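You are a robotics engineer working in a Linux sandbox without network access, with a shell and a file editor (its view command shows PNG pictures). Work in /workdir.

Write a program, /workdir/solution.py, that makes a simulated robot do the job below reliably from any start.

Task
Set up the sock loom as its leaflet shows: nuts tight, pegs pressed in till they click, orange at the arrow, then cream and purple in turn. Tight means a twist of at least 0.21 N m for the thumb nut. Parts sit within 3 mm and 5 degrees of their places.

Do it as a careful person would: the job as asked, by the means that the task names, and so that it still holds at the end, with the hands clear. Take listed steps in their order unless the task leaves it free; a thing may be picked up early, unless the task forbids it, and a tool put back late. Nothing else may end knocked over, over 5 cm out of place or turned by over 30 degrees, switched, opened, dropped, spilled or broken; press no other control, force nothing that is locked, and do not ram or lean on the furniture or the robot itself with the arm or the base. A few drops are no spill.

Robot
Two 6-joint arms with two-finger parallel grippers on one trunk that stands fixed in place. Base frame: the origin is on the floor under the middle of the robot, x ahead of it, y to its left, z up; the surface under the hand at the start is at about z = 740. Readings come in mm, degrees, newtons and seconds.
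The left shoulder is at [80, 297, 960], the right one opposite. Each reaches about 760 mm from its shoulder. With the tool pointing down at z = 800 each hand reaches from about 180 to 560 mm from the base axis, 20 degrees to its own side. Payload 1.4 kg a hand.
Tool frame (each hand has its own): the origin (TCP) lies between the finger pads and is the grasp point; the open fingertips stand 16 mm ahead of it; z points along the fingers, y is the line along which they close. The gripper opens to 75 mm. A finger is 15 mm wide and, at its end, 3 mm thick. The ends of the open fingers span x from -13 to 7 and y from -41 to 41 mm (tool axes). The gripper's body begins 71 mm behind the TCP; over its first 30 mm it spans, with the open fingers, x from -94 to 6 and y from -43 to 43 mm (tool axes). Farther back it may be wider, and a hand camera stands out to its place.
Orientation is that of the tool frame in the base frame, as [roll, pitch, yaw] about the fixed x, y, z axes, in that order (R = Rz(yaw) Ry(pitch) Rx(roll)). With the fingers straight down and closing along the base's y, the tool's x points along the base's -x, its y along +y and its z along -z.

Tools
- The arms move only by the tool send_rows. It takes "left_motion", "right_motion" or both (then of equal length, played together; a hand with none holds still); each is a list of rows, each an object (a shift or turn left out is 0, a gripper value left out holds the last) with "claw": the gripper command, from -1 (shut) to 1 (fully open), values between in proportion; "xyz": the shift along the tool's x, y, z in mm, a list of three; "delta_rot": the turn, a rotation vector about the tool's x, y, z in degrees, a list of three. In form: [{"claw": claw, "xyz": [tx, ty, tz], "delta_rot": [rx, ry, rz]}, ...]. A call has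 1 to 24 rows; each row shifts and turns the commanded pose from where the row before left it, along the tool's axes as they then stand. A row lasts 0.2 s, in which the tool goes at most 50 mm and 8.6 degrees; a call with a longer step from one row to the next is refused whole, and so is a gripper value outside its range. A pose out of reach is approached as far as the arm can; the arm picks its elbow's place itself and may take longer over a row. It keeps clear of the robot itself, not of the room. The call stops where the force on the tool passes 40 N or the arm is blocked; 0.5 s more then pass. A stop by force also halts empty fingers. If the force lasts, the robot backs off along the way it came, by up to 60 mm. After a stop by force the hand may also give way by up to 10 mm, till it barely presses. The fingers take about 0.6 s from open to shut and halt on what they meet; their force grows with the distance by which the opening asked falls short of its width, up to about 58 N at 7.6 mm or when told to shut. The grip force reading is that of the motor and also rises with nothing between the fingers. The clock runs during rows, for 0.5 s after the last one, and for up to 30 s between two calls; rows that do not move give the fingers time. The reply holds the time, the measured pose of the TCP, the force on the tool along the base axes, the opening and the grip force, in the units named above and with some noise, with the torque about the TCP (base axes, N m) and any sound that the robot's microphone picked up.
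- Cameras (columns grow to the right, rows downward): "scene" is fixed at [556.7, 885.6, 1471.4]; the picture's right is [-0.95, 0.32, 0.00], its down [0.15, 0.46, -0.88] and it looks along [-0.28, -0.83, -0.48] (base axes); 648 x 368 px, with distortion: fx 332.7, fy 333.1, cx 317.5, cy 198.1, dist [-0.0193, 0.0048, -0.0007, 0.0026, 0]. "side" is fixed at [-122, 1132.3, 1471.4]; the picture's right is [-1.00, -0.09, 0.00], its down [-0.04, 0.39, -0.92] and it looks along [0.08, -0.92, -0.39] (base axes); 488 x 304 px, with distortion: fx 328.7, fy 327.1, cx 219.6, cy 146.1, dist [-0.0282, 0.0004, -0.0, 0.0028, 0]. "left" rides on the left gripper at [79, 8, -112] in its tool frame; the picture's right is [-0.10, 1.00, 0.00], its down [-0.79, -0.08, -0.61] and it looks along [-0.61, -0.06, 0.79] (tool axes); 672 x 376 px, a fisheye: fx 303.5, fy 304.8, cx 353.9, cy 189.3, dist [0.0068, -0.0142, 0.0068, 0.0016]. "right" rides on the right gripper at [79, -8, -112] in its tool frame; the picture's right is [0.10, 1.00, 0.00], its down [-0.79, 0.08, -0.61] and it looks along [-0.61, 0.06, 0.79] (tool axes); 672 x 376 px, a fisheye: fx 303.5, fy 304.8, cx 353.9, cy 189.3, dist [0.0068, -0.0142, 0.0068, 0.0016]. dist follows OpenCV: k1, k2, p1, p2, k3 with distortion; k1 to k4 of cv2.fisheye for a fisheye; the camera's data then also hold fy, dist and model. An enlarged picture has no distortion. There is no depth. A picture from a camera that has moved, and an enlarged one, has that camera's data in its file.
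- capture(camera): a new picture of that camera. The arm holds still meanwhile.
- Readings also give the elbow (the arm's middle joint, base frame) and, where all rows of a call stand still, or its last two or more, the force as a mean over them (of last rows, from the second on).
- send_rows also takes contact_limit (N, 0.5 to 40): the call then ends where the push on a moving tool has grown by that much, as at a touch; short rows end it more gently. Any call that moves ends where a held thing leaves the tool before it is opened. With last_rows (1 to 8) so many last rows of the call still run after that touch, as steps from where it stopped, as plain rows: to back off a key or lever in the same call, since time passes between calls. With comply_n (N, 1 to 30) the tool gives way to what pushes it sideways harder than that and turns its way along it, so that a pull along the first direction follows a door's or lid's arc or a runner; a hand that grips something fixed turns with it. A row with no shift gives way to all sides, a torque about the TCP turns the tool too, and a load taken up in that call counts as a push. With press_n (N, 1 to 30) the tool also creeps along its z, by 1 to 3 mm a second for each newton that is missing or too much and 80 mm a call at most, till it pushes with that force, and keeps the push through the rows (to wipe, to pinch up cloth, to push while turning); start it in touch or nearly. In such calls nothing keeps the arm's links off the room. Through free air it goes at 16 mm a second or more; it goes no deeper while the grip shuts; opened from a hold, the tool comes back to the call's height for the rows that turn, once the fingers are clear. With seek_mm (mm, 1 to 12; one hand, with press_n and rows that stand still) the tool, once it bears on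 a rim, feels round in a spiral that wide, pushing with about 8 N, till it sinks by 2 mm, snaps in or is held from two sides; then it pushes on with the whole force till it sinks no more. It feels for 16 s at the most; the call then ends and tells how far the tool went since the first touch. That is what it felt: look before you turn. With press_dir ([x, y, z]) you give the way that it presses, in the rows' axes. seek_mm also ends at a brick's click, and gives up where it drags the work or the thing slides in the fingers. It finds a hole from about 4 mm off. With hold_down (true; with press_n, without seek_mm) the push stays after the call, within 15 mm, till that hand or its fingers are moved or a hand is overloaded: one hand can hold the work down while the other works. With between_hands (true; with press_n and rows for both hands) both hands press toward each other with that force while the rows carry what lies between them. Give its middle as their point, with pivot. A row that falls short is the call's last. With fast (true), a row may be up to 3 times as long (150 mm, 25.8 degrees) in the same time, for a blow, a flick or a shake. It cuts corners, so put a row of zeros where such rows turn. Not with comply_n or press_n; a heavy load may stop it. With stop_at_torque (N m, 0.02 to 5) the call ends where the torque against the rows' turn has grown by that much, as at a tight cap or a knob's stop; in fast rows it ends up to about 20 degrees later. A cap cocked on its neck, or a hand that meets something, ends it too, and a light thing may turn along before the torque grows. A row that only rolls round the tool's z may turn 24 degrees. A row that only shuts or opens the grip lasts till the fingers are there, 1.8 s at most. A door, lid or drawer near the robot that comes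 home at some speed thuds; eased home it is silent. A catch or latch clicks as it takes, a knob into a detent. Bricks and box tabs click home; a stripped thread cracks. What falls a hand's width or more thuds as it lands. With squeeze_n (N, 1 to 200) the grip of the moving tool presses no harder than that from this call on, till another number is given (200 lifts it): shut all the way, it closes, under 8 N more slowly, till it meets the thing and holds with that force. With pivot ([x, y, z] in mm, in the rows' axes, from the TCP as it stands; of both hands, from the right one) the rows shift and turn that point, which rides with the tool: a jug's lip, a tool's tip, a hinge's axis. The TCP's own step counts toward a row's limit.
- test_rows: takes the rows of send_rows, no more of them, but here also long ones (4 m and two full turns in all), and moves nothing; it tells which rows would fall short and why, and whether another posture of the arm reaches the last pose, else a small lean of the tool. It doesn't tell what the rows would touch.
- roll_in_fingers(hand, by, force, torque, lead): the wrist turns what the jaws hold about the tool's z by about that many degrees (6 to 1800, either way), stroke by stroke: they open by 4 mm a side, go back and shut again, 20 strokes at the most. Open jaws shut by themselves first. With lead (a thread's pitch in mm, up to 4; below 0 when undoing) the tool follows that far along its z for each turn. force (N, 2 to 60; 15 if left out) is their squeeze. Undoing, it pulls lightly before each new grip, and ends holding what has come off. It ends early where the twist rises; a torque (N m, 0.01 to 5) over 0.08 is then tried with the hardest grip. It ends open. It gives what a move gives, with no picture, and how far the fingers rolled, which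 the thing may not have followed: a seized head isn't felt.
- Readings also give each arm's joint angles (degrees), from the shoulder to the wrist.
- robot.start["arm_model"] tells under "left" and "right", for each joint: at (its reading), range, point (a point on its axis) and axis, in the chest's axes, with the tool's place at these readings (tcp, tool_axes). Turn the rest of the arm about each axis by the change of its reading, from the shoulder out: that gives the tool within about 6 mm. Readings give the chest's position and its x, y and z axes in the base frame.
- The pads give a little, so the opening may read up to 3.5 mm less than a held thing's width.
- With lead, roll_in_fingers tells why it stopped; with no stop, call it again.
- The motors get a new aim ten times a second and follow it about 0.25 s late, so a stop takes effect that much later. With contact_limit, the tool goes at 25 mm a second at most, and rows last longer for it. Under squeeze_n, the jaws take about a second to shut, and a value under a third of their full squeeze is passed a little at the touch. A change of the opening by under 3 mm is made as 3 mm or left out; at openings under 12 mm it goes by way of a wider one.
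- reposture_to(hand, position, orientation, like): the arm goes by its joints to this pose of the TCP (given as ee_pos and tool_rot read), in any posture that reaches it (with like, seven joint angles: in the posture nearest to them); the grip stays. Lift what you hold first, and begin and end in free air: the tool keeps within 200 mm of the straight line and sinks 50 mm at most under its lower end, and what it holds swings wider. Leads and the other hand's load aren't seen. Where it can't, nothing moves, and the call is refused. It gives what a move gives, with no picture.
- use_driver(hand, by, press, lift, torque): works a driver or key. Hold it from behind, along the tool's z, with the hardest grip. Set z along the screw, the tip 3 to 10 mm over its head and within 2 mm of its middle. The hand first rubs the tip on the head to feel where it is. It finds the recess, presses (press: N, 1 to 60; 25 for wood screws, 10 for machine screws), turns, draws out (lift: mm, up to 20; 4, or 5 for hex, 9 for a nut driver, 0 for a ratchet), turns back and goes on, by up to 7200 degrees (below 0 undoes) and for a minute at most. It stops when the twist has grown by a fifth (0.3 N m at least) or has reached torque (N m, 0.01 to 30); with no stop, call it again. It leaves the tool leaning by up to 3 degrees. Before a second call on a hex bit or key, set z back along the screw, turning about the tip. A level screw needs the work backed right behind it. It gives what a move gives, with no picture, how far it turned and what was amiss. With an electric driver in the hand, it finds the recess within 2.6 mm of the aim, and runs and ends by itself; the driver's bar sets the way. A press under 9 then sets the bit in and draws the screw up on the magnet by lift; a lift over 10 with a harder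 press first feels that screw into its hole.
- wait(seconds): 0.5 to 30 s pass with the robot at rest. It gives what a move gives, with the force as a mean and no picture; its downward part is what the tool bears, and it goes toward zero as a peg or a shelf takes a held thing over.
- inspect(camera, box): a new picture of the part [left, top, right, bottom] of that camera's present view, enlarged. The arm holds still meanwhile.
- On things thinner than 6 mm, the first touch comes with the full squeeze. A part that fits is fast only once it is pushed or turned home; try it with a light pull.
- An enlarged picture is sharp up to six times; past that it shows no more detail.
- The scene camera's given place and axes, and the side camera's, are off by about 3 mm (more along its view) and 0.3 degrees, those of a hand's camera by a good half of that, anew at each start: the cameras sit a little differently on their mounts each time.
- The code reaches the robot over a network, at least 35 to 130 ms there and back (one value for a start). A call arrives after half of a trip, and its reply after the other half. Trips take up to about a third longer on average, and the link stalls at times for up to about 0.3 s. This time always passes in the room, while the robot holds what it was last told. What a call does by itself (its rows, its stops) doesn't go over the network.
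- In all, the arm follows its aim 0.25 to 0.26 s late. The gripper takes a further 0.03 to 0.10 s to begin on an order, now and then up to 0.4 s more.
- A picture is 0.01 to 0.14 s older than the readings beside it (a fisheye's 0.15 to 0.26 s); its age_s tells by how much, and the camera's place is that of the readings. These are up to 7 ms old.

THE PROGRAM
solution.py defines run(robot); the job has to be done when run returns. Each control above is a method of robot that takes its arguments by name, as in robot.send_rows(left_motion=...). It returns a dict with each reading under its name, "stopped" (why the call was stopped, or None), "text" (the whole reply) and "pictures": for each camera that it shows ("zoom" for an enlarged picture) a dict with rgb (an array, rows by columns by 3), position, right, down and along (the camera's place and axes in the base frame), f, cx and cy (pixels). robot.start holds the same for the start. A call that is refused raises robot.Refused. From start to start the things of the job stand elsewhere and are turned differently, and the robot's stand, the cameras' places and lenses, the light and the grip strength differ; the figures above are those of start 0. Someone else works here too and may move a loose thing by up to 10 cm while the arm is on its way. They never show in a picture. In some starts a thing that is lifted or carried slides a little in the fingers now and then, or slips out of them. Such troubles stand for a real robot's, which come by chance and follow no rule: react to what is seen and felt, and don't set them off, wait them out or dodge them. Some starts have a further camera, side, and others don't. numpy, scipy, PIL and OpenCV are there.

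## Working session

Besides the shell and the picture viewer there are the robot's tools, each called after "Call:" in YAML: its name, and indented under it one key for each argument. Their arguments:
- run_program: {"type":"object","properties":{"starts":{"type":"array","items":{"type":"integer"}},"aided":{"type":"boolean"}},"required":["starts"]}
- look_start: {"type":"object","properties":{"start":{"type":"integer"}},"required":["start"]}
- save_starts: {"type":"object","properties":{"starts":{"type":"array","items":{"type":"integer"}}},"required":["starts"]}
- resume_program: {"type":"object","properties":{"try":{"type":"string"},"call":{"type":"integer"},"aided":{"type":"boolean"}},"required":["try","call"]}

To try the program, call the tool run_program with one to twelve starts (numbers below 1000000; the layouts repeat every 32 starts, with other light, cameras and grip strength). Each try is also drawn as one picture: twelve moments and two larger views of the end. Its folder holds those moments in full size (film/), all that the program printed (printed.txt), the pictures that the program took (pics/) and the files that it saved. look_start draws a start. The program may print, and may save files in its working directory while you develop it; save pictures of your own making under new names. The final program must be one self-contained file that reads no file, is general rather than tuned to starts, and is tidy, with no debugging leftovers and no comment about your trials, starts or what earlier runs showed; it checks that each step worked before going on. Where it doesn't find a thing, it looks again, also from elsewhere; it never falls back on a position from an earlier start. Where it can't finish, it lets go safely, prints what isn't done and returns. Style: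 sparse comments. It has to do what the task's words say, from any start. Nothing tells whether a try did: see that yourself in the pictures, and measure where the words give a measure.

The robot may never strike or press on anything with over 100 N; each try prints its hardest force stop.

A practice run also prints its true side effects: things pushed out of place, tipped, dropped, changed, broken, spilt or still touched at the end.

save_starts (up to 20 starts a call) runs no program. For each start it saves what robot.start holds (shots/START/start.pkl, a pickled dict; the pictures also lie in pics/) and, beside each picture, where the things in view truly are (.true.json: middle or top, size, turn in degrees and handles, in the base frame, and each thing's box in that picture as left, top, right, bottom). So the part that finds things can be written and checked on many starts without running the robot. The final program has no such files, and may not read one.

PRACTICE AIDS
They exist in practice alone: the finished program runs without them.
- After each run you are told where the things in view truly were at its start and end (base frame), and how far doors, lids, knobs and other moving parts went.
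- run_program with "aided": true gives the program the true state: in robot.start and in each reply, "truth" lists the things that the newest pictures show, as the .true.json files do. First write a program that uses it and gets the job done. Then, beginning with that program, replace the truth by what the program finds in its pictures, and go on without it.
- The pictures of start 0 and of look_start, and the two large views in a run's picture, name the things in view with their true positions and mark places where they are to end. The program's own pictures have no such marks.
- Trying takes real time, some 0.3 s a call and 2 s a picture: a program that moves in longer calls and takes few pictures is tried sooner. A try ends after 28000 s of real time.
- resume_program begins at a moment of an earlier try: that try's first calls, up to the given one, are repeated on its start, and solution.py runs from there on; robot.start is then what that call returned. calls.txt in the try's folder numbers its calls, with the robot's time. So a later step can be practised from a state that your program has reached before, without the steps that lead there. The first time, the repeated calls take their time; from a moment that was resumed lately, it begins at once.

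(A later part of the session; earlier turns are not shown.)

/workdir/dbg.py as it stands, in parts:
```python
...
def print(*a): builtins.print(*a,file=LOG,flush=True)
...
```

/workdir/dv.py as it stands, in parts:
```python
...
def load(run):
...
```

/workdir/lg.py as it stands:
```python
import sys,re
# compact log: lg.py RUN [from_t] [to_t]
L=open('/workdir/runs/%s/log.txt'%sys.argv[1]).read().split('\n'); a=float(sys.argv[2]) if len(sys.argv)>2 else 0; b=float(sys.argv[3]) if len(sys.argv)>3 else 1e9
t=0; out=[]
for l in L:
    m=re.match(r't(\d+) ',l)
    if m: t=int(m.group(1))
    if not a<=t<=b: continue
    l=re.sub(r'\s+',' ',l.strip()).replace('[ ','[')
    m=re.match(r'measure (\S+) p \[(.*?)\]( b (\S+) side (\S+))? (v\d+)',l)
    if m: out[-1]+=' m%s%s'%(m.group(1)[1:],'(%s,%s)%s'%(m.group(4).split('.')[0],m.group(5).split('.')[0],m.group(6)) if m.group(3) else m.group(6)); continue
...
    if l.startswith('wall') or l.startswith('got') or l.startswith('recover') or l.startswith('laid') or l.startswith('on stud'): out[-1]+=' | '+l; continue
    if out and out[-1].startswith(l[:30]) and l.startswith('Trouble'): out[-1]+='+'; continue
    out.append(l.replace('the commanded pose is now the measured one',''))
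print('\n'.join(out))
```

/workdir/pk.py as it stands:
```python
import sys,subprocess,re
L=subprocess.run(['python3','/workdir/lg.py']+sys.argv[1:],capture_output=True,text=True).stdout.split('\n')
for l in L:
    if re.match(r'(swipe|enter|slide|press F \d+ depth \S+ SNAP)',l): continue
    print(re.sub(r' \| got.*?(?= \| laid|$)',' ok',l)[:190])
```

```bash
cd /workdir && for s in 5 69 101 6 70 102 15 79; do echo "== $s"; python3 pk.py 033_start$s | grep -v "^t[0-9]* survey" | cut -c1-330; done
```

```text
== 5
foot 168.4 0.06 ['cream [-110.4 -422.3 747. ] h2 e-1 s0.57', 'cream [151.9 -361.2 746.9] h85 e-1 s0.70', 'cream [161.3 -269.7 746.9] h84 e-1 s0.76', 'brown [-134.8 -148.3 756.8] h90 e1 s0.83
t108 PICK right brown [-134.8 -148.3 756.8] h90 e1 s0.83 yaw 90 lean 16 side -1 open 60 w 43 cost 0.2 d0.0 v25 ok
rails [(759.5, 759.7)] | on stud yaw 90 lean 15 side -5 t238
t238 PICK left brown [-160.3 115.8 756.8] h11 e-0 s0.65 yaw 11 lean 30 side 0 open 60 w 43 cost 1.2 d0.0 v31
Trouble: the bridge is not where it was | recover t248 [-194.6 109.2 800.3] w 60.0 v32
t266 PICK left brown [-160.5 114.5 756.8] h12 e-0 s0.56 yaw 12 lean 20 side -0 open 60 w 43 cost 2.5 d0.0 v35 ok
rails [(759.9, 760.3)] | on stud yaw -90 lean 21 side 5 t364
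t364 CARRY right cream [-110.4 -422.3 747. ] h2 e-1 s0.57 yaw -88 lean 10 side 1 open 67 w 51 cost 0.4 d0.0 v41 ok | laid yaw 0 lean 21 side 0 [-176.7 -188.5 807.8]
t409 CARRY right cream [151.9 -361.2 746.9] h85 e-1 s0.70 yaw 3 lean 45 side 1 open 67 w 51 cost 5.1 d0.0 v44
Trouble: the cream peg is not where it was | recover t415 [143.4 -368.6 792.7] w 67.1 v45
t431 CARRY right cream [151.7 -360.1 747. ] h84 e-1 s0.77 yaw 2 lean 45 side 1 open 67 w 51 cost 11.9 d0.0 v48
Trouble: the cream peg is not where it was | recover t438 [144.7 -364.1 792.5] w 67.1 v49
t455 CARRY right cream [161.8 -269.2 748.1] h84 e-4 s0.60 yaw 2 lean 41 side 4 open 59 w 51 cost 14.8 d0.0 v52
! t474 stopped in row 5 (right hand): the force on the tool passed its limit at 40 N (the readings are from after the stop); 
Trouble: stopped in row 5 (right hand): the force on the tool passed its limit at 40 N (the readings are from after the stop);  | recover t475 [149.4 -271.6 759.5] w 59.1 v53
t493 CARRY right cream [161.2 -269.5 746.8] h84 e-1 s0.54 yaw 2 lean 40 side 1 open 59 w 51 cost 19.9 d0.0 v56
Trouble: the fingers do not get down | recover t514 [149. -270.9 778.3] w 59.1 v57
t534 CARRY right cream [160.9 -269.5 746.8] h85 e-1 s0.55 yaw 3 lean 40 side 1 open 59 w 51 cost 23.5 d1.5 v60 ok | laid yaw 80 lean 20 side -1 [-149.6 -382.7 811.3]
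Not done: 2 x thumb nut not fitted; 1 x orange peg not fitted; 7 x purple peg not fitted; 8 x cream peg not fitted; a thumb nut not tight; a thumb nut not tight
END t580 open {'brown': 0, 'brass': 2, 'orange': 1, 'purple': 7, 'cream': 8} tight 0 fails 5 cpu 80 MB 282


== 69
foot 168.2 0.06 ['cream [151.8 -361. 746.9] h84 e-1 s0.72', 'cream [161.1 -269.6 746.9] h85 e-1 s0.83', 'brown [-134.9 -148.3 756.8] h90 e1 s0.81', 'brass [-124.7 40. 758.9] h0 e0 s0.91', 'b
t107 PICK right brown [-134.9 -148.3 756.8] h90 e1 s0.81 yaw 90 lean 16 side -1 open 60 w 43 cost 0.2 d0.0 v25 ok
rails [(759.9, 760.2)] | on stud yaw 89 lean 14 side -5 t168
t168 PICK left brown [-160. 114.5 756.8] h12 e-0 s0.67 yaw 12 lean 30 side 0 open 60 w 43 cost 1.3 d0.0 v29
Trouble: the bridge is not where it was | recover t179 [-195.3 107. 800.9] w 60.0 v30
t197 PICK left brown [-160.6 114.4 756.7] h12 e-0 s0.58 yaw 12 lean 20 side -0 open 60 w 43 cost 2.7 d0.0 v33 ok
rails [(760.0, 760.6)] | on stud yaw -90 lean 20 side 5 t310
t310 CARRY right cream [151.8 -361. 746.9] h84 e-1 s0.72 yaw 2 lean 45 side 1 open 67 w 51 cost 4.8 d0.0 v39
Trouble: the cream peg is not where it was | recover t321 [141.8 -358.7 787.9] w 67.3 v40
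t339 CARRY right cream [161.5 -269.5 747.1] h84 e-2 s0.56 yaw 2 lean 40 side 2 open 59 w 51 cost 13.6 d0.0 v43 ok | laid yaw 20 lean 21 side 0 [-131.1 -164.3 812.6]
Not done: 2 x thumb nut not fitted; 1 x orange peg not fitted; 7 x purple peg not fitted; 8 x cream peg not fitted; a thumb nut not tight; a thumb nut not tight
END t388 open {'brown': 0, 'brass': 2, 'orange': 1, 'purple': 7, 'cream': 8} tight 0 fails 2 cpu 54 MB 284


== 101
foot 168.2 0.06 ['cream [-108.6 -423. 746.9] h3 e-1 s0.52', 'cream [151.9 -361.1 747. ] h83 e-1 s0.66', 'cream [161.2 -269.6 746.9] h85 e-1 s0.79', 'brown [-134.8 -148.4 756.7] h90 e1 s0.82'
t108 PICK right brown [-134.8 -148.4 756.7] h90 e1 s0.82 yaw 90 lean 16 side -1 open 60 w 43 cost 0.2 d0.0 v25 ok
rails [(760.2, 760.5)] | on stud yaw 90 lean 14 side -3 t190
t190 PICK left brown [-160. 114.3 756.8] h12 e-2 s0.82 yaw 12 lean 28 side -6 open 60 w 43 cost 3.6 d0.0 v29 ok
Trouble: the bridge is not to be made out in the fingers | recover t217 [-191. 109.3 799.4] w 42.0 v32 | laid yaw -40 lean 30 side -0 [-151.1 180.8 807.6]
t244 PICK left brown [-124.5 158.4 756.9] h-41 e0 s0.95 yaw -41 lean 30 side 0 open 60 w 43 cost 1.3 d0.0 v34 ok
rails [(760.3, 760.7)] | on stud yaw -89 lean 30 side 4 t350
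t350 CARRY right cream [-108.6 -423. 746.9] h3 e-1 s0.52 yaw -87 lean 10 side 1 open 67 w 51 cost 0.5 d0.0 v40 ok | laid yaw 0 lean 20 side 0 [-155. -133.9 803.5]
t395 CARRY right cream [151.9 -361.1 747. ] h83 e-1 s0.66 yaw 1 lean 45 side 1 open 67 w 51 cost 4.9 d0.0 v43
Trouble: the cream peg is not where it was | recover t400 [143.6 -370.1 793.9] w 67.2 v44
t417 CARRY right cream [151.5 -361.2 746.9] h84 e-1 s0.61 yaw 2 lean 45 side 1 open 67 w 51 cost 11.6 d0.0 v47 ok | laid yaw -0 lean 21 side 0 [-174.5 -160.9 811.7]
t460 CARRY right cream [161.3 -269.4 746.9] h85 e-1 s0.51 yaw 3 lean 40 side 1 open 59 w 51 cost 16.6 d0.0 v50
Trouble: the fingers did not shut on the cream peg | recover t479 [151.7 -270.4 759.7] w 42.0 v51
t497 CARRY right cream [162.2 -265.7 747.1] h73 e-2 s0.51 yaw 73 lean 43 side -18 open 19 w 10 cost 26.0 d3.0 v54 ok | laid yaw -20 lean 40 side -0 [-118.2 83.4 803.7]
Not done: 2 x thumb nut not fitted; 1 x orange peg not fitted; 7 x purple peg not fitted; 8 x cream peg not fitted; a thumb nut not tight; a thumb nut not tight
END t549 open {'brown': 0, 'brass': 2, 'orange': 1, 'purple': 7, 'cream': 8} tight 0 fails 3 cpu 77 MB 323


== 6
foot 185.4 -0.020000000000000004 ['cream [-149.1 -446.5 747. ] h176 e-2 s0.64', 'cream [-8.8 -457.7 747. ] h25 e-1 s0.76', 'cream [160. -328.1 746.9] h-77 e-1 s0.64', 'brass [-137.8 -56.1 75
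t97 CARRY left purple [123.4 341. 757.8] h-56 e-1 s0.76 yaw 34 lean 15 side -1 open 67 w 51 cost 0.4 d0.0 v23 ok | laid yaw -60 lean 20 side -0 [-104.5 5.7 801.4]
t142 CARRY left orange [-28.1 430.1 747. ] h171 e-1 s0.68 yaw -9 lean 19 side -0 open 26 w 10 cost 0.2 d0.0 v26 ok | laid yaw -0 lean 20 side 0 [-54.7 375.4 804.5]
t184 CARRY right cream [-8.8 -457.7 747. ] h25 e-1 s0.76 yaw 25 lean 11 side 0 open 26 w 10 cost 0.0 d0.0 v29 ok | laid yaw -80 lean 10 side 1 [-101.6 -129.5 806.7]
t234 CARRY right cream [-149.1 -446.5 747. ] h176 e-2 s0.64 yaw -4 lean 8 side -0 open 26 w 10 cost 0.0 d0.0 v32 ok | laid yaw -20 lean 10 side 0 [-101.6 -374.9 804.8]
t274 CARRY left purple [171.1 227.9 747.1] h-99 e-2 s0.80 yaw -1 lean 30 side -2 open 67 w 51 cost 3.0 d0.0 v35
Trouble: the purple peg is not where it was | recover t285 [158.8 223.7 790.8] w 67.0 v36
t302 CARRY right cream [160. -328.1 746.9] h-77 e-1 s0.64 yaw 5 lean 40 side -1 open 59 w 51 cost 12.4 d0.0 v39 ok | laid yaw -80 lean 20 side 1 [-123.9 -209.3 811. ]
Not done: 2 x bridge not fitted; 2 x thumb nut not fitted; 1 x orange peg not fitted; 7 x purple peg not fitted; 8 x cream peg not fitted; a thumb nut not tight; a thumb nut not tight
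END t349 open {'brown': 2, 'brass': 2, 'orange': 1, 'purple': 7, 'cream': 8} tight 0 fails 1 cpu 78 MB 272


== 70
foot 147.0 0.0 ['cream [-149.2 -446.5 746.9] h179 e-1 s0.74', 'cream [-8.7 -457.7 747. ] h25 e-1 s0.77', 'cream [159.7 -328.2 746.6] h-78 e-0 s0.63', 'brown [111. -132.5 756.4] h71 e-0 s0.78
t101 CARRY left orange [-29.6 430. 746.5] h170 e-0 s0.87 yaw 80 lean 10 side 0 open 67 w 51 cost 0.1 d0.0 v23 ok | laid yaw 60 lean 20 side -0 [-106.3 213. 804.3]
t149 CARRY right cream [-8.7 -457.7 747. ] h25 e-1 s0.77 yaw 25 lean 11 side 0 open 26 w 10 cost 0.0 d0.0 v26 ok | laid yaw 120 lean 10 side 0 [-100.3 -28.8 803.6]
t201 CARRY left purple [123.3 341.1 758.1] h-57 e-2 s0.64 yaw 33 lean 30 side -2 open 67 w 51 cost 1.3 d0.0 v29 ok | laid yaw -80 lean 19 side -0 [-103.7 84. 804.9]
t247 CARRY right cream [-149.2 -446.5 746.9] h179 e-1 s0.74 yaw -1 lean 9 side -0 open 26 w 10 cost 0.0 d0.0 v32 ok | laid yaw -40 lean 10 side 0 [-107. -132.7 803.8]
t296 CARRY right cream [159.7 -328.2 746.6] h-78 e-0 s0.63 yaw 4 lean 40 side -0 open 59 w 51 cost 8.7 d0.0 v35 ok | laid yaw -80 lean 20 side -0 [-52.5 -369.1 805.7]
Not done: 2 x bridge not fitted; 2 x thumb nut not fitted; 1 x orange peg not fitted; 7 x purple peg not fitted; 8 x cream peg not fitted; a thumb nut not tight; a thumb nut not tight
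END t340 open {'brown': 2, 'brass': 2, 'orange': 1, 'purple': 7, 'cream': 8} tight 0 fails 0 cpu 67 MB 272


== 102
foot 184.4 -0.08 ['cream [-149.4 -447.3 746.9] h-179 e-1 s0.64', 'cream [-8.8 -457.9 747. ] h25 e-2 s0.73', 'brown [111. -132.5 756.4] h71 e-0 s0.74', 'orange [-29.2 429.8 746.5] h170 e-0 s0
t102 CARRY left orange [-29.2 429.8 746.5] h170 e-0 s0.87 yaw 80 lean 10 side 0 open 67 w 51 cost 0.0 d0.0 v23 ok | laid yaw 80 lean 20 side -0 [-1. 370.7 804.9]
t146 CARRY right cream [-8.8 -457.9 747. ] h25 e-2 s0.73 yaw 25 lean 12 side 0 open 26 w 10 cost 0.0 d0.0 v26 ok | laid yaw 120 lean 10 side -0 [-100.8 -30.8 804.7]
t193 CARRY left purple [123.3 341.2 758.1] h-57 e-2 s0.69 yaw 33 lean 25 side -2 open 67 w 51 cost 1.0 d0.0 v29 ok | laid yaw -80 lean 20 side -0 [-104.4 84.7 803.7]
t239 CARRY right cream [-149.4 -447.3 746.9] h-179 e-1 s0.64 yaw 1 lean 9 side -0 open 26 w 10 cost 0.0 d0.0 v32 ok | laid yaw -40 lean 10 side -0 [-105.1 -132.2 805.4]
Not done: 2 x bridge not fitted; 2 x thumb nut not fitted; 1 x orange peg not fitted; 7 x purple peg not fitted; 8 x cream peg not fitted; a thumb nut not tight; a thumb nut not tight
END t293 open {'brown': 2, 'brass': 2, 'orange': 1, 'purple': 7, 'cream': 8} tight 0 fails 0 cpu 60 MB 265


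== 15
foot 147.0 0.0 ['cream [153.7 -284.4 747. ] h105 e-2 s0.74', 'brown [-192.9 -67.2 756.2] h-1 e1 s0.91', 'brown [95.6 -98.2 756.8] h-105 e-0 s0.76', 'brass [-151. 76.1 759.1] h0 e-0 s0.96', '
t100 CARRY right cream [153.7 -284.4 747. ] h105 e-2 s0.74 yaw 7 lean 40 side 2 open 59 w 51 cost 6.0 d0.0 v24 ok | laid yaw 40 lean 20 side -0 [-106.6 -110.6 808. ]
Not done: 2 x bridge not fitted; 2 x thumb nut not fitted; 1 x orange peg not fitted; 7 x purple peg not fitted; 8 x cream peg not fitted; a thumb nut not tight; a thumb nut not tight
END t151 open {'brown': 2, 'brass': 2, 'orange': 1, 'purple': 7, 'cream': 8} tight 0 fails 0 cpu 39 MB 267


== 79
foot 191.8 -0.08 ['cream [153.6 -284.3 747.2] h105 e-2 s0.71', 'brown [-192.9 -67.2 756.4] h-1 e1 s0.92', 'brown [95.8 -98.2 756.7] h-105 e-0 s0.69', 'brass [-150.9 76.1 759.1] h0 e0 s0.97',
t92 CARRY right cream [153.6 -284.3 747.2] h105 e-2 s0.71 yaw 7 lean 40 side 2 open 59 w 51 cost 4.7 d0.0 v23 ok | laid yaw 40 lean 20 side 0 [-153.8 -3.3 808.3]
Not done: 2 x bridge not fitted; 2 x thumb nut not fitted; 1 x orange peg not fitted; 7 x purple peg not fitted; 8 x cream peg not fitted; a thumb nut not tight; a thumb nut not tight
END t148 open {'brown': 2, 'brass': 2, 'orange': 1, 'purple': 7, 'cream': 8} tight 0 fails 0 cpu 34 MB 265
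```

```bash
cd /workdir && cat lg.py; for s in 9 73 105 41; do echo "== $s"; python3 pk.py 033_start$s | grep -v "^t[0-9]* survey" | cut -c1-230; done
```

```text
import sys,re
# compact log: lg.py RUN [from_t] [to_t]
L=open('/workdir/runs/%s/log.txt'%sys.argv[1]).read().split('\n'); a=float(sys.argv[2]) if len(sys.argv)>2 else 0; b=float(sys.argv[3]) if len(sys.argv)>3 else 1e9
t=0; out=[]
for l in L:
    m=re.match(r't(\d+) ',l)
    if m: t=int(m.group(1))
    if not a<=t<=b: continue
    l=re.sub(r'\s+',' ',l.strip()).replace('[ ','[')
    m=re.match(r'measure (\S+) p \[(.*?)\]( b (\S+) side (\S+))? (v\d+)',l)
    if m: out[-1]+=' m%s%s'%(m.group(1)[1:],'(%s,%s)%s'%(m.group(4).split('.')[0],m.group(5).split('.')[0],m.group(6)) if m.group(3) else m.group(6)); continue
    l=re.sub(r' ?head pan, tilt: \[.*?\]','',l)
    if re.fullmatch(r'! t\d+( heard: snap)?',l): continue
    if l.startswith('wall') or l.startswith('got') or l.startswith('recover') or l.startswith('laid') or l.startswith('on stud'): out[-1]+=' | '+l; continue
    if out and out[-1].startswith(l[:30]) and l.startswith('Trouble'): out[-1]+='+'; continue
    out.append(l.replace('the commanded pose is now the measured one',''))
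print('\n'.join(out))
== 9
foot 170.0 0.009999999999999995 ['cream [124.4 -346.4 757.9] h47 e-1 s0.65', 'brown [94.4 -54.9 756.5] h87 e-0 s0.81', 'purple [132.1 357.4 758.1] h63 e-2 s0.72', 'brass [-157.8 0.1 759.8] h
t103 PICK left brown [-202.7 160.4 756. ] h77 e3 s0.79 yaw -104 lean -23 side 15 open 60 w 43 cost 8.1 d0.0 v25
Trouble: the bridge is not where it was | recover t115 [-215.3 136. 798.8] w 60.0 v26
t129 PICK left brown [-203.7 159.9 755.2] h77 e5 s0.76 yaw -105 lean -43 side 20 open 51 w 43 cost 10.8 d0.0 v29
Trouble: the bridge is not where it was | recover t136 [-216.5 153.3 797.5] w 50.9 v30
t151 CARRY right brown [-203.5 160.5 747.5] h77 e2 s0.72 yaw 76 lean 23 side -11 open 72 w 43 cost 2.4 d0.0 v33
Trouble: the bridge is not where it was | recover t172 [-220.2 129.3 792.5] w 74.9 v34
t195 CARRY right brown [-205. 159.1 746.2] h77 e1 s0.68 yaw 77 lean 31 side -9 open 72 w 43 cost 4.0 d0.0 v37
Trouble: the bridge is not where it was | recover t216 [-215.3 184.5 794.7] w 74.9 v38
t239 PICK left brown [-202.7 160.2 757. ] h76 e7 s0.93 yaw -106 lean -18 side 16 open 60 w 43 cost 12.7 d0.0 v41 ok
rails [(758.2, 759.5)] | on stud yaw 90 lean -13 side -3 t314
t314 CARRY right brown [94.4 -54.9 756.5] h87 e-0 s0.81 yaw 52 lean 49 side -8 open 72 w 43 cost 33.7 d1.5 v45
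Trouble: the bridge is not where it was | recover t329 [82.8 -29.3 801.3] w 74.9 v46
t350 CARRY right brown [94.4 -54.9 756.1] h87 e-1 s0.84 yaw 52 lean 48 side -8 open 72 w 43 cost 24.7 d3.0 v50
Trouble: the fingers do not get down | recover t374 [87.5 -93.3 778.3] w 72.0 v51
t394 CARRY right brown [94.5 -55. 756.2] h87 e-0 s0.93 yaw 52 lean 48 side -6 open 72 w 43 cost 32.2 d1.5 v55
Trouble: the fingers do not get down | recover t418 [91. -91.2 770.5] w 74.9 v57
t440 CARRY right brown [94.8 -54.6 756.2] h86 e-1 s0.89 yaw 52 lean 48 side -8 open 72 w 43 cost 31.0 d1.5 v62
Trouble: the bridge is not where it was | recover t453 [91.1 -97.9 808. ] w 74.9 v64
t474 CARRY right brown [94.8 -54.6 756.3] h87 e-1 s0.95 yaw 52 lean 48 side -7 open 72 w 43 cost 32.5 d1.5 v68
Trouble: the fingers do not get down | recover t497 [91.7 -65.5 774.2] w 71.8 v69
Trouble: no bridge can be taken | recover t516 [21.7 -13.3 885.8] w 72.0 v73
t538 CARRY right brown [94.9 -54.3 756.3] h87 e-1 s0.81 yaw 52 lean 49 side -1 open 75 w 43 cost 27.6 d1.5 v78
Trouble: the fingers do not get down | recover t564 [89.9 -91.8 769.4] w 74.9 v79
t618 CARRY right brown [95.1 -55. 756.5] h86 e-1 s0.92 yaw 52 lean 48 side -7 open 72 w 43 cost 27.9 d1.5 v91
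Trouble: the bridge cannot be taken as planned | recover t633 [77.1 -62.9 802.6] w 74.9 v92
Trouble: no bridge can be taken | recover t654 [22.3 -18.7 881.2] w 74.9 v96
t672 CARRY right brown [95.4 -54.4 755.8] h86 e-2 s0.89 yaw 52 lean 48 side -9 open 72 w 43 cost 23.7 d3.0 v100
Trouble: the fingers do not get down | recover t696 [87.6 -64.5 782.9] w 72.0 v101
t715 CARRY right brown [95.1 -54.5 755.8] h87 e-1 s0.83 yaw 52 lean 48 side -7 open 72 w 43 cost 33.6 d1.5 v105 ok | laid yaw -60 lean 50 side -1 [-140.5 -114.2 806.8]
t767 PICK right brown [-126.6 -133.9 762.4] h-60 e0 s0.85 yaw 120 lean -10 side 0 open 60 w 43 cost 11.9 d0.0 v109
Trouble: the bridge is not where it was | recover t777 [-143.2 -108.9 805.8] w 59.5 v110
t826 PICK right brown [-128.6 -142.1 756. ] h-60 e1 s0.68 yaw -60 lean 36 side 1 open 51 w 43 cost 14.2 d0.0 v123 ok
rails [(759.7, 760.2)] | on stud yaw 90 lean 37 side -4 t923
t923 CARRY left purple [132.1 357.4 758.1] h63 e-2 s0.72 yaw -19 lean 50 side 2 open 59 w 51 cost 11.3 d0.0 v129
Trouble: the purple peg is not where it was | recover t932 [128.6 355.6 799.4] w 60.2 v130
t950 CARRY left purple [129.7 352.4 757.9] h-117 e-1 s0.74 yaw 43 lean 40 side -18 open 38 w 10 cost 15.5 d0.0 v133 ok | laid yaw -80 lean 40 side 0 [-171.2 -70.8 807.3]
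t997 CARRY right cream [124.6 -345.6 757.9] h45 e-1 s0.74 yaw 45 lean 53 side -18 open 19 w 10 cost 20.9 d0.0 v136 ok | laid yaw 100 lean 50 side 1 [-127.4 -95.8 802.9]
Not done: 2 x thumb nut not fitted; 1 x orange peg not fitted; 7 x purple peg not fitted; 8 x cream peg not fitted; a thumb nut not tight; a thumb nut not tight
END t1052 open {'brown': 0, 'brass': 2, 'orange': 1, 'purple': 7, 'cream': 8} tight 0 fails 3 cpu 256 MB 376


== 73
foot 169.7 0.009999999999999995 ['cream [125.1 -346.3 758.1] h45 e-2 s0.75', 'brown [-204.2 160.7 746.3] h77 e0 s0.61', 'purple [129.6 352.8 758.1] h-116 e-2 s0.74', 'brass [-157.4 0.3 759.9
t95 CARRY right brown [-204.2 160.7 746.3] h77 e0 s0.61 yaw 77 lean 21 side -10 open 72 w 43 cost 3.2 d0.0 v24 ok | laid yaw -40 lean 20 side 0 [-152. -59.4 804.4]
t159 PICK left brown [-128.2 -82. 755.8] h-39 e-0 s0.94 yaw -39 lean 40 side 0 open 51 w 43 cost 7.4 d0.0 v27 ok
rails [(761.2, 762.0)] | on stud yaw -91 lean 40 side 4 t218
t218 CARRY right brown [94.5 -55.4 756.7] h87 e0 s0.87 yaw 52 lean 49 side -7 open 72 w 43 cost 30.0 d1.5 v31
Trouble: the fingers do not get down | recover t251 [85.5 -99.3 775.7] w 59.4 v33
t272 CARRY right brown [95.7 -55. 756.2] h87 e-1 s0.90 yaw 53 lean 48 side -7 open 72 w 43 cost 27.3 d1.5 v37
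Trouble: the fingers do not get down | recover t297 [87.2 -59.8 777.5] w 59.4 v38
t313 CARRY right brown [95.5 -55. 755.8] h87 e-0 s0.85 yaw 53 lean 49 side -7 open 72 w 43 cost 33.9 d1.5 v41
Trouble: the fingers do not get down | recover t339 [93.5 -32.8 771.5] w 71.3 v42
t355 CARRY right brown [95.7 -54.9 755.8] h87 e-1 s0.84 yaw 52 lean 48 side -8 open 72 w 43 cost 26.5 d3.0 v45
Trouble: the fingers do not get down | recover t377 [88.4 -94.2 776.3] w 71.3 v46
t393 CARRY right brown [96. -54.7 756.1] h87 e-1 s0.95 yaw 52 lean 48 side -7 open 72 w 43 cost 31.5 d1.5 v49 ok | laid yaw 80 lean 50 side -1 [-104.7 -91.1 808.6]
t444 PICK right brown [-96.5 -38.8 756.9] h79 e-0 s0.88 yaw 79 lean 35 side 0 open 60 w 43 cost 11.9 d0.0 v53 ok
rails [(759.4, 760.0)] | on stud yaw 90 lean 37 side -4 t682
t682 CARRY left purple [129.6 352.8 758.1] h-116 e-2 s0.74 yaw -18 lean 50 side -2 open 59 w 51 cost 15.7 d0.0 v67 ok | laid yaw 0 lean 20 side 0 [-150.3 163.3 801.2]
t724 CARRY right cream [125.1 -346.3 758.1] h45 e-2 s0.75 yaw 45 lean 53 side -18 open 19 w 10 cost 19.1 d0.0 v70 ok | laid yaw -60 lean 51 side -1 [-138.9 -152.2 801.5]
Not done: 2 x thumb nut not fitted; 1 x orange peg not fitted; 7 x purple peg not fitted; 8 x cream peg not fitted; a thumb nut not tight; a thumb nut not tight
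END t778 open {'brown': 0, 'brass': 2, 'orange': 1, 'purple': 7, 'cream': 8} tight 0 fails 4 cpu 122 MB 343


== 105
foot 169.7 0.009999999999999995 ['cream [125.1 -346.7 758. ] h44 e-2 s0.77', 'brown [-204.2 160.7 746.3] h77 e0 s0.60', 'purple [132.2 357.4 758.1] h63 e-2 s0.72', 'brass [-158. 0.3 759.7] h
t97 CARRY right brown [-204.2 160.7 746.3] h77 e0 s0.60 yaw 77 lean 20 side -10 open 72 w 43 cost 2.9 d0.0 v24 ok | laid yaw -40 lean 20 side -0 [-153.8 -59.2 807. ]
t161 PICK left brown [-128.1 -83.7 755.9] h-42 e-0 s0.94 yaw -42 lean 45 side -0 open 51 w 43 cost 7.5 d0.0 v27 ok
rails [(762.0, 763.1)] | on stud yaw -88 lean 46 side 4 t220
t220 CARRY right brown [94.5 -55.5 756.7] h87 e0 s0.92 yaw 52 lean 49 side -7 open 72 w 43 cost 30.6 d1.5 v31
! t255 stopped in row 2 (right hand): the held thing left the tool; 
Trouble: stopped in row 2 (right hand): the held thing left the tool;  | recover t256 [87.2 -26. 774. ] w 14.2 v32
t275 CARRY right brown [99.5 -54.2 756.5] h52 e-1 s0.92 yaw 32 lean 50 side 9 open 72 w 43 cost 14.7 d0.0 v35
Trouble: the bridge is not where it was | recover t288 [69.1 -87.2 809.4] w 71.9 v36
t310 CARRY right brown [101.1 -53.5 755.5] h51 e-3 s0.73 yaw 16 lean 47 side -0 open 75 w 43 cost 18.5 d0.0 v40 ok | laid yaw -40 lean 50 side 0 [-156. -54.1 802.9]
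t360 PICK right brown [-126.8 -80.8 759.1] h-40 e0 s0.73 yaw 140 lean -10 side 0 open 60 w 43 cost 13.4 d0.0 v43
Trouble: the bridge is not where it was | recover t370 [-141.7 -68. 804.3] w 59.7 v44
t385 CARRY left brown [-116. -85.6 755.1] h-36 e4 s0.91 yaw -36 lean 44 side -1 open 51 w 43 cost 4.5 d0.0 v47 ok | laid yaw -80 lean 40 side -0 [-103.5 -7.2 798.9]
t442 CARRY left brown [-104. 1.6 756.6] h-80 e0 s0.97 yaw -80 lean 30 side 0 open 60 w 43 cost 3.0 d0.0 v50 ok | laid yaw -80 lean 29 side -1 [-108.8 34. 799.8]
t491 CARRY left brown [-102.2 1. 756.4] h-81 e-0 s0.96 yaw -81 lean 30 side -0 open 60 w 43 cost 3.1 d0.0 v53 ok | laid yaw -80 lean 30 side -1 [-110.8 36.3 802.3]
t540 CARRY left brown [-104.8 1.2 756.5] h-79 e-0 s0.96 yaw -79 lean 30 side -0 open 60 w 43 cost 3.0 d0.0 v56 ok | laid yaw -80 lean 30 side -0 [-111.9 36.8 801.5]
t591 CARRY left brown [-105.7 0.7 756.5] h-79 e-0 s0.96 yaw -79 lean 30 side -0 open 60 w 43 cost 3.0 d0.0 v59 ok | laid yaw -80 lean 30 side -0 [-111.1 34.9 802.6]
t642 CARRY left brown [-104. -0.6 756.4] h-81 e-0 s0.97 yaw -81 lean 30 side -0 open 60 w 43 cost 3.1 d0.0 v62 ok | laid yaw -80 lean 30 side -1 [-111.1 34.7 804.1]
t724 CARRY left brown [-104.2 1.6 756.4] h-79 e-1 s0.76 yaw -79 lean 29 side -1 open 60 w 43 cost 3.1 d0.0 v75 ok | laid yaw -80 lean 30 side -0 [-106.7 34.3 803.2]
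t775 CARRY left brown [-106.5 2.2 756.4] h-80 e-0 s0.97 yaw -80 lean 30 side -0 open 60 w 43 cost 2.9 d0.0 v78 ok | laid yaw -80 lean 30 side -0 [-108.4 35.3 801.2]
t822 CARRY left brown [-102.7 1.6 756.5] h-81 e-0 s0.95 yaw -81 lean 30 side -0 open 60 w 43 cost 3.1 d0.0 v81 ok | laid yaw -80 lean 30 side 0 [-108.4 35.7 804.2]
t870 CARRY left brown [-100.8 0.2 756.4] h-79 e-0 s0.96 yaw -79 lean 30 side -0 open 60 w 43 cost 3.0 d0.0 v84 ok | laid yaw -80 lean 30 side -0 [-109.9 33.2 803.7]
t922 CARRY left brown [-103.6 0.2 756.5] h-77 e-0 s0.97 yaw -77 lean 30 side -0 open 60 w 43 cost 2.9 d0.0 v87 ok | laid yaw -100 lean 30 side 0 [-95.9 35.7 802.4]
t1019 CARRY right brown [-100.2 3. 757. ] h-99 e0 s0.61 yaw 81 lean 30 side -0 open 60 w 43 cost 2.9 d0.0 v100 ok | laid yaw 100 lean 30 side 1 [-149.2 -199. 806.5]
t1070 PICK right brown [-154.2 -163.6 756.8] h-80 e0 s0.80 yaw 100 lean -10 side 0 open 60 w 43 cost 13.0 d0.0 v103 ok
Trouble: the bridge cannot be brought to a stud | recover t1092 [-163.6 -141.6 796. ] w 42.3 v105
TIME UP
Not done: 1 x bridge not fitted; 2 x thumb nut not fitted; 1 x orange peg not fitted; 7 x purple peg not fitted; 8 x cream peg not fitted; a thumb nut not tight; a thumb nut not tight
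END t1116 open {'brown': 1, 'brass': 2, 'orange': 1, 'purple': 7, 'cream': 8} tight 0 fails 4 cpu 367 MB 376


== 41
foot 169.9 0.009999999999999995 ['cream [124.2 -345.9 758. ] h48 e-2 s0.61', 'brown [94.4 -54.9 756.4] h87 e-0 s0.92', 'purple [132. 357.4 758.1] h63 e-1 s0.76', 'brass [-157.5 0.1 759.8] h1
t104 PICK left brown [-202.9 160.5 755.8] h77 e3 s0.76 yaw -104 lean -23 side 15 open 60 w 43 cost 8.3 d0.0 v25
Trouble: the bridge is not where it was | recover t116 [-216.4 138.7 796.2] w 60.0 v26
t131 PICK left brown [-203.7 160. 755.3] h77 e5 s0.79 yaw -105 lean -42 side 20 open 51 w 43 cost 11.0 d0.0 v29
Trouble: the bridge is not where it was | recover t138 [-214.2 154.1 797.9] w 50.9 v30
t150 PICK left brown [-203.1 160.1 755.5] h77 e-1 s0.78 yaw -103 lean -19 side 4 open 60 w 43 cost 9.9 d0.0 v32 ok
rails [(760.2, 760.8)] | on stud yaw 91 lean -12 side -4 t208
t208 CARRY right brown [94.4 -54.9 756.4] h87 e-0 s0.92 yaw 52 lean 49 side -8 open 72 w 43 cost 24.4 d3.0 v37
Trouble: the bridge cannot be taken as planned | recover t225 [88.7 -85.7 808.9] w 75.0 v39
t248 CARRY right brown [94.7 -54.6 755.8] h87 e-1 s0.92 yaw 52 lean 49 side 0 open 75 w 43 cost 39.9 d1.5 v43
Trouble: the bridge cannot be taken as planned | recover t259 [82.2 -96.5 803.2] w 75.0 v44
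t281 CARRY right brown [94.8 -55. 756.1] h86 e-1 s0.96 yaw 52 lean 48 side -7 open 72 w 43 cost 30.9 d1.5 v48
Trouble: the fingers do not get down | recover t314 [88.8 -94.5 775.3] w 59.9 v51
t331 CARRY right brown [94.7 -55.1 756.1] h87 e-0 s0.95 yaw 52 lean 48 side -7 open 72 w 43 cost 30.4 d1.5 v54
Trouble: the fingers do not get down | recover t358 [90.9 -90. 769.7] w 74.9 v56
t382 CARRY right brown [94.9 -54.9 756.2] h87 e-1 s0.92 yaw 52 lean 48 side -8 open 72 w 43 cost 30.1 d1.5 v61
Trouble: the fingers do not get down | recover t405 [91.3 -76.3 769.4] w 74.9 v63
t426 CARRY right brown [94.8 -54.6 755.6] h87 e-1 s0.88 yaw 52 lean 49 side -8 open 72 w 43 cost 29.0 d3.0 v67
Trouble: the fingers do not get down | recover t448 [90.8 -34.3 773.1] w 71.8 v68
t464 CARRY right brown [95.1 -54.9 755.5] h86 e-1 s0.94 yaw 52 lean 48 side -7 open 72 w 43 cost 26.5 d3.0 v71
Trouble: the fingers do not get down | recover t488 [88.2 -66.5 774.7] w 71.8 v72
t508 CARRY right brown [94.8 -55. 755.9] h87 e-0 s0.89 yaw 52 lean 49 side -8 open 72 w 43 cost 31.4 d3.0 v76
Trouble: the fingers do not get down | recover t530 [90.4 -33.9 773.3] w 71.8 v77
t547 CARRY right brown [95. -54.7 755.8] h86 e-2 s0.90 yaw 67 lean 48 side -9 open 60 w 43 cost 35.5 d1.5 v80
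Trouble: the fingers do not get down | recover t567 [89.7 -95.1 773. ] w 59.9 v81
t620 CARRY right brown [94.9 -55. 756.1] h87 e-0 s0.94 yaw 52 lean 48 side -7 open 72 w 43 cost 41.0 d1.5 v92
Trouble: the bridge cannot be taken as planned | recover t636 [81.3 -61.6 803.4] w 72.0 v93
t657 CARRY right brown [94.8 -55. 755.9] h87 e-0 s0.88 yaw 52 lean 49 side -7 open 72 w 43 cost 38.8 d3.0 v97
Trouble: the fingers do not get down | recover t681 [90.3 -34. 773.3] w 71.8 v98
t701 CARRY right brown [95.1 -54.6 755.7] h87 e-1 s0.87 yaw 52 lean 48 side -8 open 72 w 43 cost 41.6 d3.0 v102
Trouble: the fingers do not get down | recover t725 [91.2 -63.4 782.4] w 72.0 v103
t745 CARRY right brown [95.1 -54.7 755.9] h86 e-1 s0.93 yaw 52 lean 48 side -7 open 72 w 43 cost 46.6 d3.0 v107
Trouble: the fingers do not get down | recover t766 [87.4 -94. 776.9] w 71.8 v108
t786 CARRY right brown [95.2 -54.6 756. ] h87 e-1 s0.95 yaw 52 lean 48 side -7 open 72 w 43 cost 47.0 d3.0 v112
Trouble: the fingers did not shut on the bridge | recover t820 [84.8 -87.3 774.4] w 0.0 v114
t876 CARRY right brown [119.7 -58.7 756.1] h74 e-1 s0.81 yaw 54 lean 50 side -10 open 72 w 43 cost 31.5 d0.0 v127 ok | laid yaw -40 lean 51 side 1 [-154.1 -50.9 805.9]
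t934 PICK right brown [-126.9 -83.4 764.8] h-40 e1 s0.85 yaw 140 lean -11 side 1 open 60 w 43 cost 11.8 d0.0 v130
Trouble: the bridge is not where it was | recover t944 [-150.3 -66.5 806.3] w 60.2 v131
t960 PICK right brown [-127.1 -85.8 755.2] h-38 e3 s0.89 yaw -39 lean 38 side -1 open 51 w 43 cost 14.6 d0.0 v134
Trouble: the fingers did not shut on the bridge | recover t988 [-139.2 -76.3 769.2] w 0.0 v135
t1008 PICK right brown [-138.2 -170.4 756.4] h-46 e1 s0.95 yaw 134 lean -11 side -1 open 51 w 43 cost 12.2 d0.0 v139 ok
rails [(758.3, 758.4)] | on stud yaw -90 lean -9 side 5 t1072
t1072 CARRY right cream [124.4 -345.3 757.7] h45 e-1 s0.78 yaw 45 lean 56 side -10 open 27 w 13 cost 17.7 d0.0 head v143
Trouble: the fingers did not shut on the cream peg | recover t1097 [96.5 -370. 763.3] w 0.0 v144
TIME UP
Not done: 2 x thumb nut not fitted; 1 x orange peg not fitted; 7 x purple peg not fitted; 8 x cream peg not fitted; a thumb nut not tight; a thumb nut not tight
END t1105 open {'brown': 0, 'brass': 2, 'orange': 1, 'purple': 7, 'cream': 8} tight 0 fails 19 cpu 280 MB 359
```

```bash
cd /workdir && python3 - <<'E'
import dv,numpy as np
np.set_printoptions(precision=1,suppress=True,linewidth=170)
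for run,ids in (('033_start73',(31,32,37,41,45,49)),('033_start41',(48,49,50,54,55,61,62,67,71)),('033_start5',(44,48,52,56,60))):
    V=dv.load(run)
    for i in ids:
        d=V[i]; print(run,i,d['tag'],'holes',d['holes'],'edges',d['edges'],'p',d['tool'][0],'jump',d['tool'][0]-d['before'][0],'cam',d['pos'],'q',d['q'])
E
python3 dv.py 033_start73 2 0.6 32t 37t 41t 45t; cat src/a_kin.py | sed -n 1,145p
```

```text
033_start73 31 take holes 0 edges 0 p [ 82.2 -24.8 805.8] jump [-0.  -0.1  0. ] cam [   3.6 -138.   822.2] q [ 16.8  77.5  29.7  30.7  67.5 -29.4]
033_start73 32 take holes 0 edges 0 p [  77.4 -108.2  794.5] jump [0. 0. 0.] cam [  26.7 -236.6  808.9] q [  6.8  77.3  31.3  38.8  52.1 -49.7]
033_start73 37 take holes 3 edges 19 p [ 90.1 -67.5 812.6] jump [2.5 2.1 3.3] cam [   9.4 -179.2  829.2] q [ 12.8  71.2  40.9  26.2  66.3 -32.9]
033_start73 41 take holes 0 edges 11 p [ 90.9 -37.3 805.8] jump [ 1.6 -0.7  1. ] cam [  10.4 -149.1  822.5] q [ 15.8  75.8  33.   28.7  68.  -30.4]
033_start73 45 take holes 0 edges 4 p [ 83.7 -99.3 803.7] jump [ 0.3 -0.2  0. ] cam [   3.  -210.6  822.7] q [ 10.1  68.2  48.5  23.4  64.9 -35.5]
033_start73 49 take holes 0 edges 12 p [ 87.5 -67.7 803.7] jump [ 1.1  0.4 -0.2] cam [   7.4 -179.4  822.6] q [ 12.8  72.9  38.7  28.2  65.8 -32.3]
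033_start41 48 take holes 0 edges 9 p [ 85.  -68.2 806.5] jump [-0.5  0.5 -0. ] cam [   6.1 -177.3  825.2] q [ 12.9  70.3  43.8  24.6  66.4 -31.9]
033_start41 49 take holes 0 edges 6 p [ 89.5 -96.9 806. ] jump [ 1.2 -0.6  1.3] cam [  10.8 -206.8  820.2] q [  8.5  74.6  35.   31.8  58.9 -30.2]
033_start41 50 take holes 0 edges 8 p [ 88.2 -92.5 810.2] jump [0.1 0.3 0.4] cam [  41.5 -219.4  823.6] q [  8.3  76.3  30.6  37.6  52.5 -49.7]
033_start41 54 take holes 3 edges 10 p [ 85.6 -36.4 803.8] jump [-0.5  1.5 -0.6] cam [   8.1 -146.5  822.5] q [ 15.8  74.1  36.8  27.1  67.8 -29.9]
033_start41 55 take holes 0 edges 8 p [  92.4 -102.5  804.2] jump [ 0.9 -1.5  0.2] cam [  14.7 -213.2  817.4] q [  7.8  75.4  33.9  32.3  57.8 -31. ]
033_start41 61 take holes 0 edges 7 p [ 86.  -66.9 805.8] jump [-1.1  0.  -0.7] cam [   7.2 -176.1  824.1] q [ 13.   70.   44.7  23.5  66.6 -32. ]
033_start41 62 take holes 0 edges 12 p [ 90.1 -79.2 806.4] jump [ 1.2 -0.   1.4] cam [  11.7 -189.2  821. ] q [ 10.2  76.   31.9  33.1  60.  -28.8]
033_start41 67 take holes 0 edges 12 p [ 87.9 -34.7 802.5] jump [ 0.2 -0.1  0.5] cam [   8.6 -143.7  819.9] q [ 16.3  73.3  39.4  23.9  69.3 -29.8]
033_start41 71 take holes 0 edges 8 p [ 84.3 -68.9 802.8] jump [-0.3 -0.5 -0.5] cam [   5.6 -177.9  822.9] q [ 12.9  70.2  44.6  24.3  66.7 -32.2]
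033_start5 44 take holes 0 edges 16 p [ 143.4 -368.6  792.7] jump [ 0.4  0.7 -0.7] cam [  13.3 -378.2  814.8] q [-13.2  61.7  62.7   8.3  77.   -9.2]
033_start5 48 take holes 0 edges 18 p [ 144.7 -364.1  792.5] jump [ 0.1 -0.3  0.3] cam [  14.6 -373.3  814.9] q [-12.6  61.9  62.4   8.5  77.8  -8.9]
033_start5 52 take holes 0 edges 20 p [ 152.3 -270.4  799.1] jump [ 0.5 -0.9  0.4] cam [  24.4 -282.3  830.7] q [-3.2 63.5 55.5 17.2 82.3 -1.4]
033_start5 56 take holes 0 edges 20 p [ 148.5 -272.5  790.9] jump [-0.1 -0.3 -0.2] cam [  21.2 -282.   825.7] q [-2.7 64.  55.7 17.6 85.  -2.4]
033_start5 60 take holes 0 edges 20 p [ 147.9 -271.7  790.9] jump [-1.  -0.1 -1.6] cam [  20.8 -283.1  825.9] q [-2.7 64.  55.7 17.8 84.3 -3. ]
"""Sets up the sock loom: two bridges, two thumb nuts, then sixteen pegs, in the leaflet's order.

Lengths are mm and angles degrees. The scene frame has the base's axes and its origin under the loom's middle.
"""
import contextlib
import itertools
from collections import namedtuple

import cv2
import numpy as np
from numpy.linalg import norm
from scipy.spatial.transform import Rotation

UP = np.array([0.0, 0.0, 1.0])
DOWN = np.diag([-1.0, 1.0, -1.0])


class Trouble(Exception):
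    """A step did not work; the caller looks again and retries."""


def unit(v):
    return np.asarray(v, float) / norm(v, axis=-1, keepdims=True)


def expm(v):
    return Rotation.from_rotvec(v).as_matrix()


def logm(R):
    return Rotation.from_matrix(R).as_rotvec()


def rot(axis, degrees):
    a = np.radians(np.asarray(degrees, float))
    i = 'xyz'.index(axis)
    j, k = (i + 1) % 3, (i + 2) % 3
    R = np.zeros(a.shape + (3, 3))
    R[..., i, i] = 1
    R[..., j, j] = R[..., k, k] = np.cos(a)
    R[..., j, k], R[..., k, j] = -np.sin(a), np.sin(a)
    return R


def apply(R, v):
    return (R @ np.asarray(v, float)[..., None])[..., 0]


def place(p, R, points):
    return p[..., None, :] + points @ np.swapaxes(R, -1, -2)


def grid(*axes):
    return [g.ravel() for g in np.meshgrid(*[np.asarray(a, float) for a in axes], indexing='ij')]


def heading(v):
    return np.degrees(np.arctan2(v[..., 1], v[..., 0]))


def tool(yaw=0.0, lean=0.0, side=0.0):
    """Fingers down; a lean swings them towards yaw and lowers the camera, side tilts the closing line."""
    return rot('z', yaw) @ rot('x', side) @ rot('y', -np.asarray(lean, float)) @ DOWN


# ---------------------------------------------------------------- kinematics

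SIDE = {'left': 1.0, 'right': -1.0}
Q_LO = np.array([-148.0, -88, 20, -88, 2, -118])
Q_HI = np.array([173.0, 118, 175, 88, 178, 118])
TCP = np.array([44.0, 0, 166.3])


def foot(hand):
    return np.array([60.0, 300 * SIDE[hand], 960])


def chain(hand, q):
    s = SIDE[hand]
    R0 = rot('z', -s * q[..., 0])
    R1 = R0 @ rot('y', q[..., 1])
    R2 = R1 @ rot('y', q[..., 2] - 90)
    R3 = R2 @ rot('y', q[..., 3] - 90)
    R4 = R3 @ rot('x', s * (q[..., 4] - 90))
    R = R4 @ rot('z', s * q[..., 5]) @ DOWN
    shoulder = foot(hand) + R0 @ [20.0, 0, 0]
    elbow = shoulder + R1 @ [0, 0, 264.0]
    wrist = elbow + R2 @ [245.0, 0, 60]
    cuff = wrist + R3 @ [0, 0, -74.0]
    axes = [-s * R0[..., 2], R0[..., 1], R0[..., 1], R0[..., 1], s * R3[..., 0], s * R4[..., 2]]
    return cuff + R @ TCP, R, [foot(hand), shoulder, elbow, wrist, cuff, cuff], axes, (R1, R2, R3)


def fk(hand, q):
    return chain(hand, q)[:2]


def ik(hand, p, R):
    s = SIDE[hand]
    w = p - R @ TCP - foot(hand)
    yaw = heading(w)
    L = rot('z', -yaw) @ R @ DOWN
    pitch = np.arctan2(L[..., 0, 2], L[..., 2, 2])
    tilt = np.degrees(-np.arcsin(np.clip(L[..., 1, 2], -1, 1)))
    roll = np.degrees(np.arctan2(L[..., 1, 0], L[..., 1, 1]))
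    x = np.hypot(w[..., 0], w[..., 1]) - 20 + 74 * np.sin(pitch)
    z = w[..., 2] + 74 * np.cos(pitch)
    upper, fore, d = 264.0, np.hypot(245, 60), np.hypot(x, z)
    bend = np.arccos(np.clip((d * d - upper ** 2 - fore ** 2) / (2 * upper * fore), -1, 1))
    q1 = np.degrees(np.arctan2(x, z) - np.arctan2(fore * np.sin(bend), upper + fore * np.cos(bend)))
    q2 = np.degrees(bend + np.arctan2(60, 245))
    return np.stack([-s * yaw, q1, q2, np.degrees(pitch) - q1 - q2 + 180, 90 + s * tilt, s * roll], -1)


def gravity(hand, q):
    _, R, (_, shoulder, elbow, wrist, cuff, _), axes, _ = chain(hand, q)
    masses = [(1.2, (shoulder + elbow) / 2, 1), (1.0, (elbow + wrist) / 2, 2), (0.4, (wrist + cuff) / 2, 3),
              (0.9, cuff + R @ [10, 0, 50.0], 5)]
    torque = np.zeros(np.shape(q))
    for j, at in enumerate((shoulder, elbow, wrist, cuff, cuff), 1):
        arm = sum(0.0098 * mass * (centre - at) for mass, centre, last in masses if last >= j)
        torque[..., j] = arm[..., 0] * axes[j][..., 1] - arm[..., 1] * axes[j][..., 0]
    return torque


# The read pose is off the true one by joint errors (offset, sine, cosine, sag) and small link errors.
Q_MID = np.array([15.0, 35, 85, 50, 90, 0])
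LOOM_GUESS = np.array([490.0, -140, 0])
ERROR_SD = np.r_[2.5, 1.5, 1.0, 0.01, 2.5, 2.5, 1.5, 0.4, 3.0, 2.5, 1.5, 0.5, 3.0, 2.0, 1.5, 1.2, 2.5, 1.0, 1.5, 2.0,
                 3.0, 0.3, 0.3, 2.0, 120, 120, 5, [0.7] * 3, [1.5] * 3, [0.3] * 3, [2.0] * 9]
ORIGIN, AT_TOOL = slice(24, 27), slice(30, 33)
BOARD_DRIFT = np.r_[np.zeros(24), 0.35, 0.35, 0, 0, 0, 0.03, np.zeros(15)]


def true_pose(hand, q, errors):
    a = np.radians(q - Q_MID)
    terms = np.stack([np.ones_like(a), np.sin(a), np.cos(a) - 1, gravity(hand, q)], -1)
    shape = errors.shape[:-1]
    shift, lean, at_tool, twist, *at_links = np.moveaxis(errors[..., 24:].reshape(shape + (7, 3)), -2, 0)
    p, R, _, _, links = chain(hand, q + (terms * errors[..., :24].reshape(shape + (6, 4))).sum(-1))
    p = p + apply(R, at_tool) + sum(apply(L, d) for L, d in zip(links, at_links))
    lean = expm(np.radians(lean))
    return apply(lean, p - foot(hand)) + foot(hand) + shift - LOOM_GUESS, lean @ R @ expm(np.radians(twist))
```

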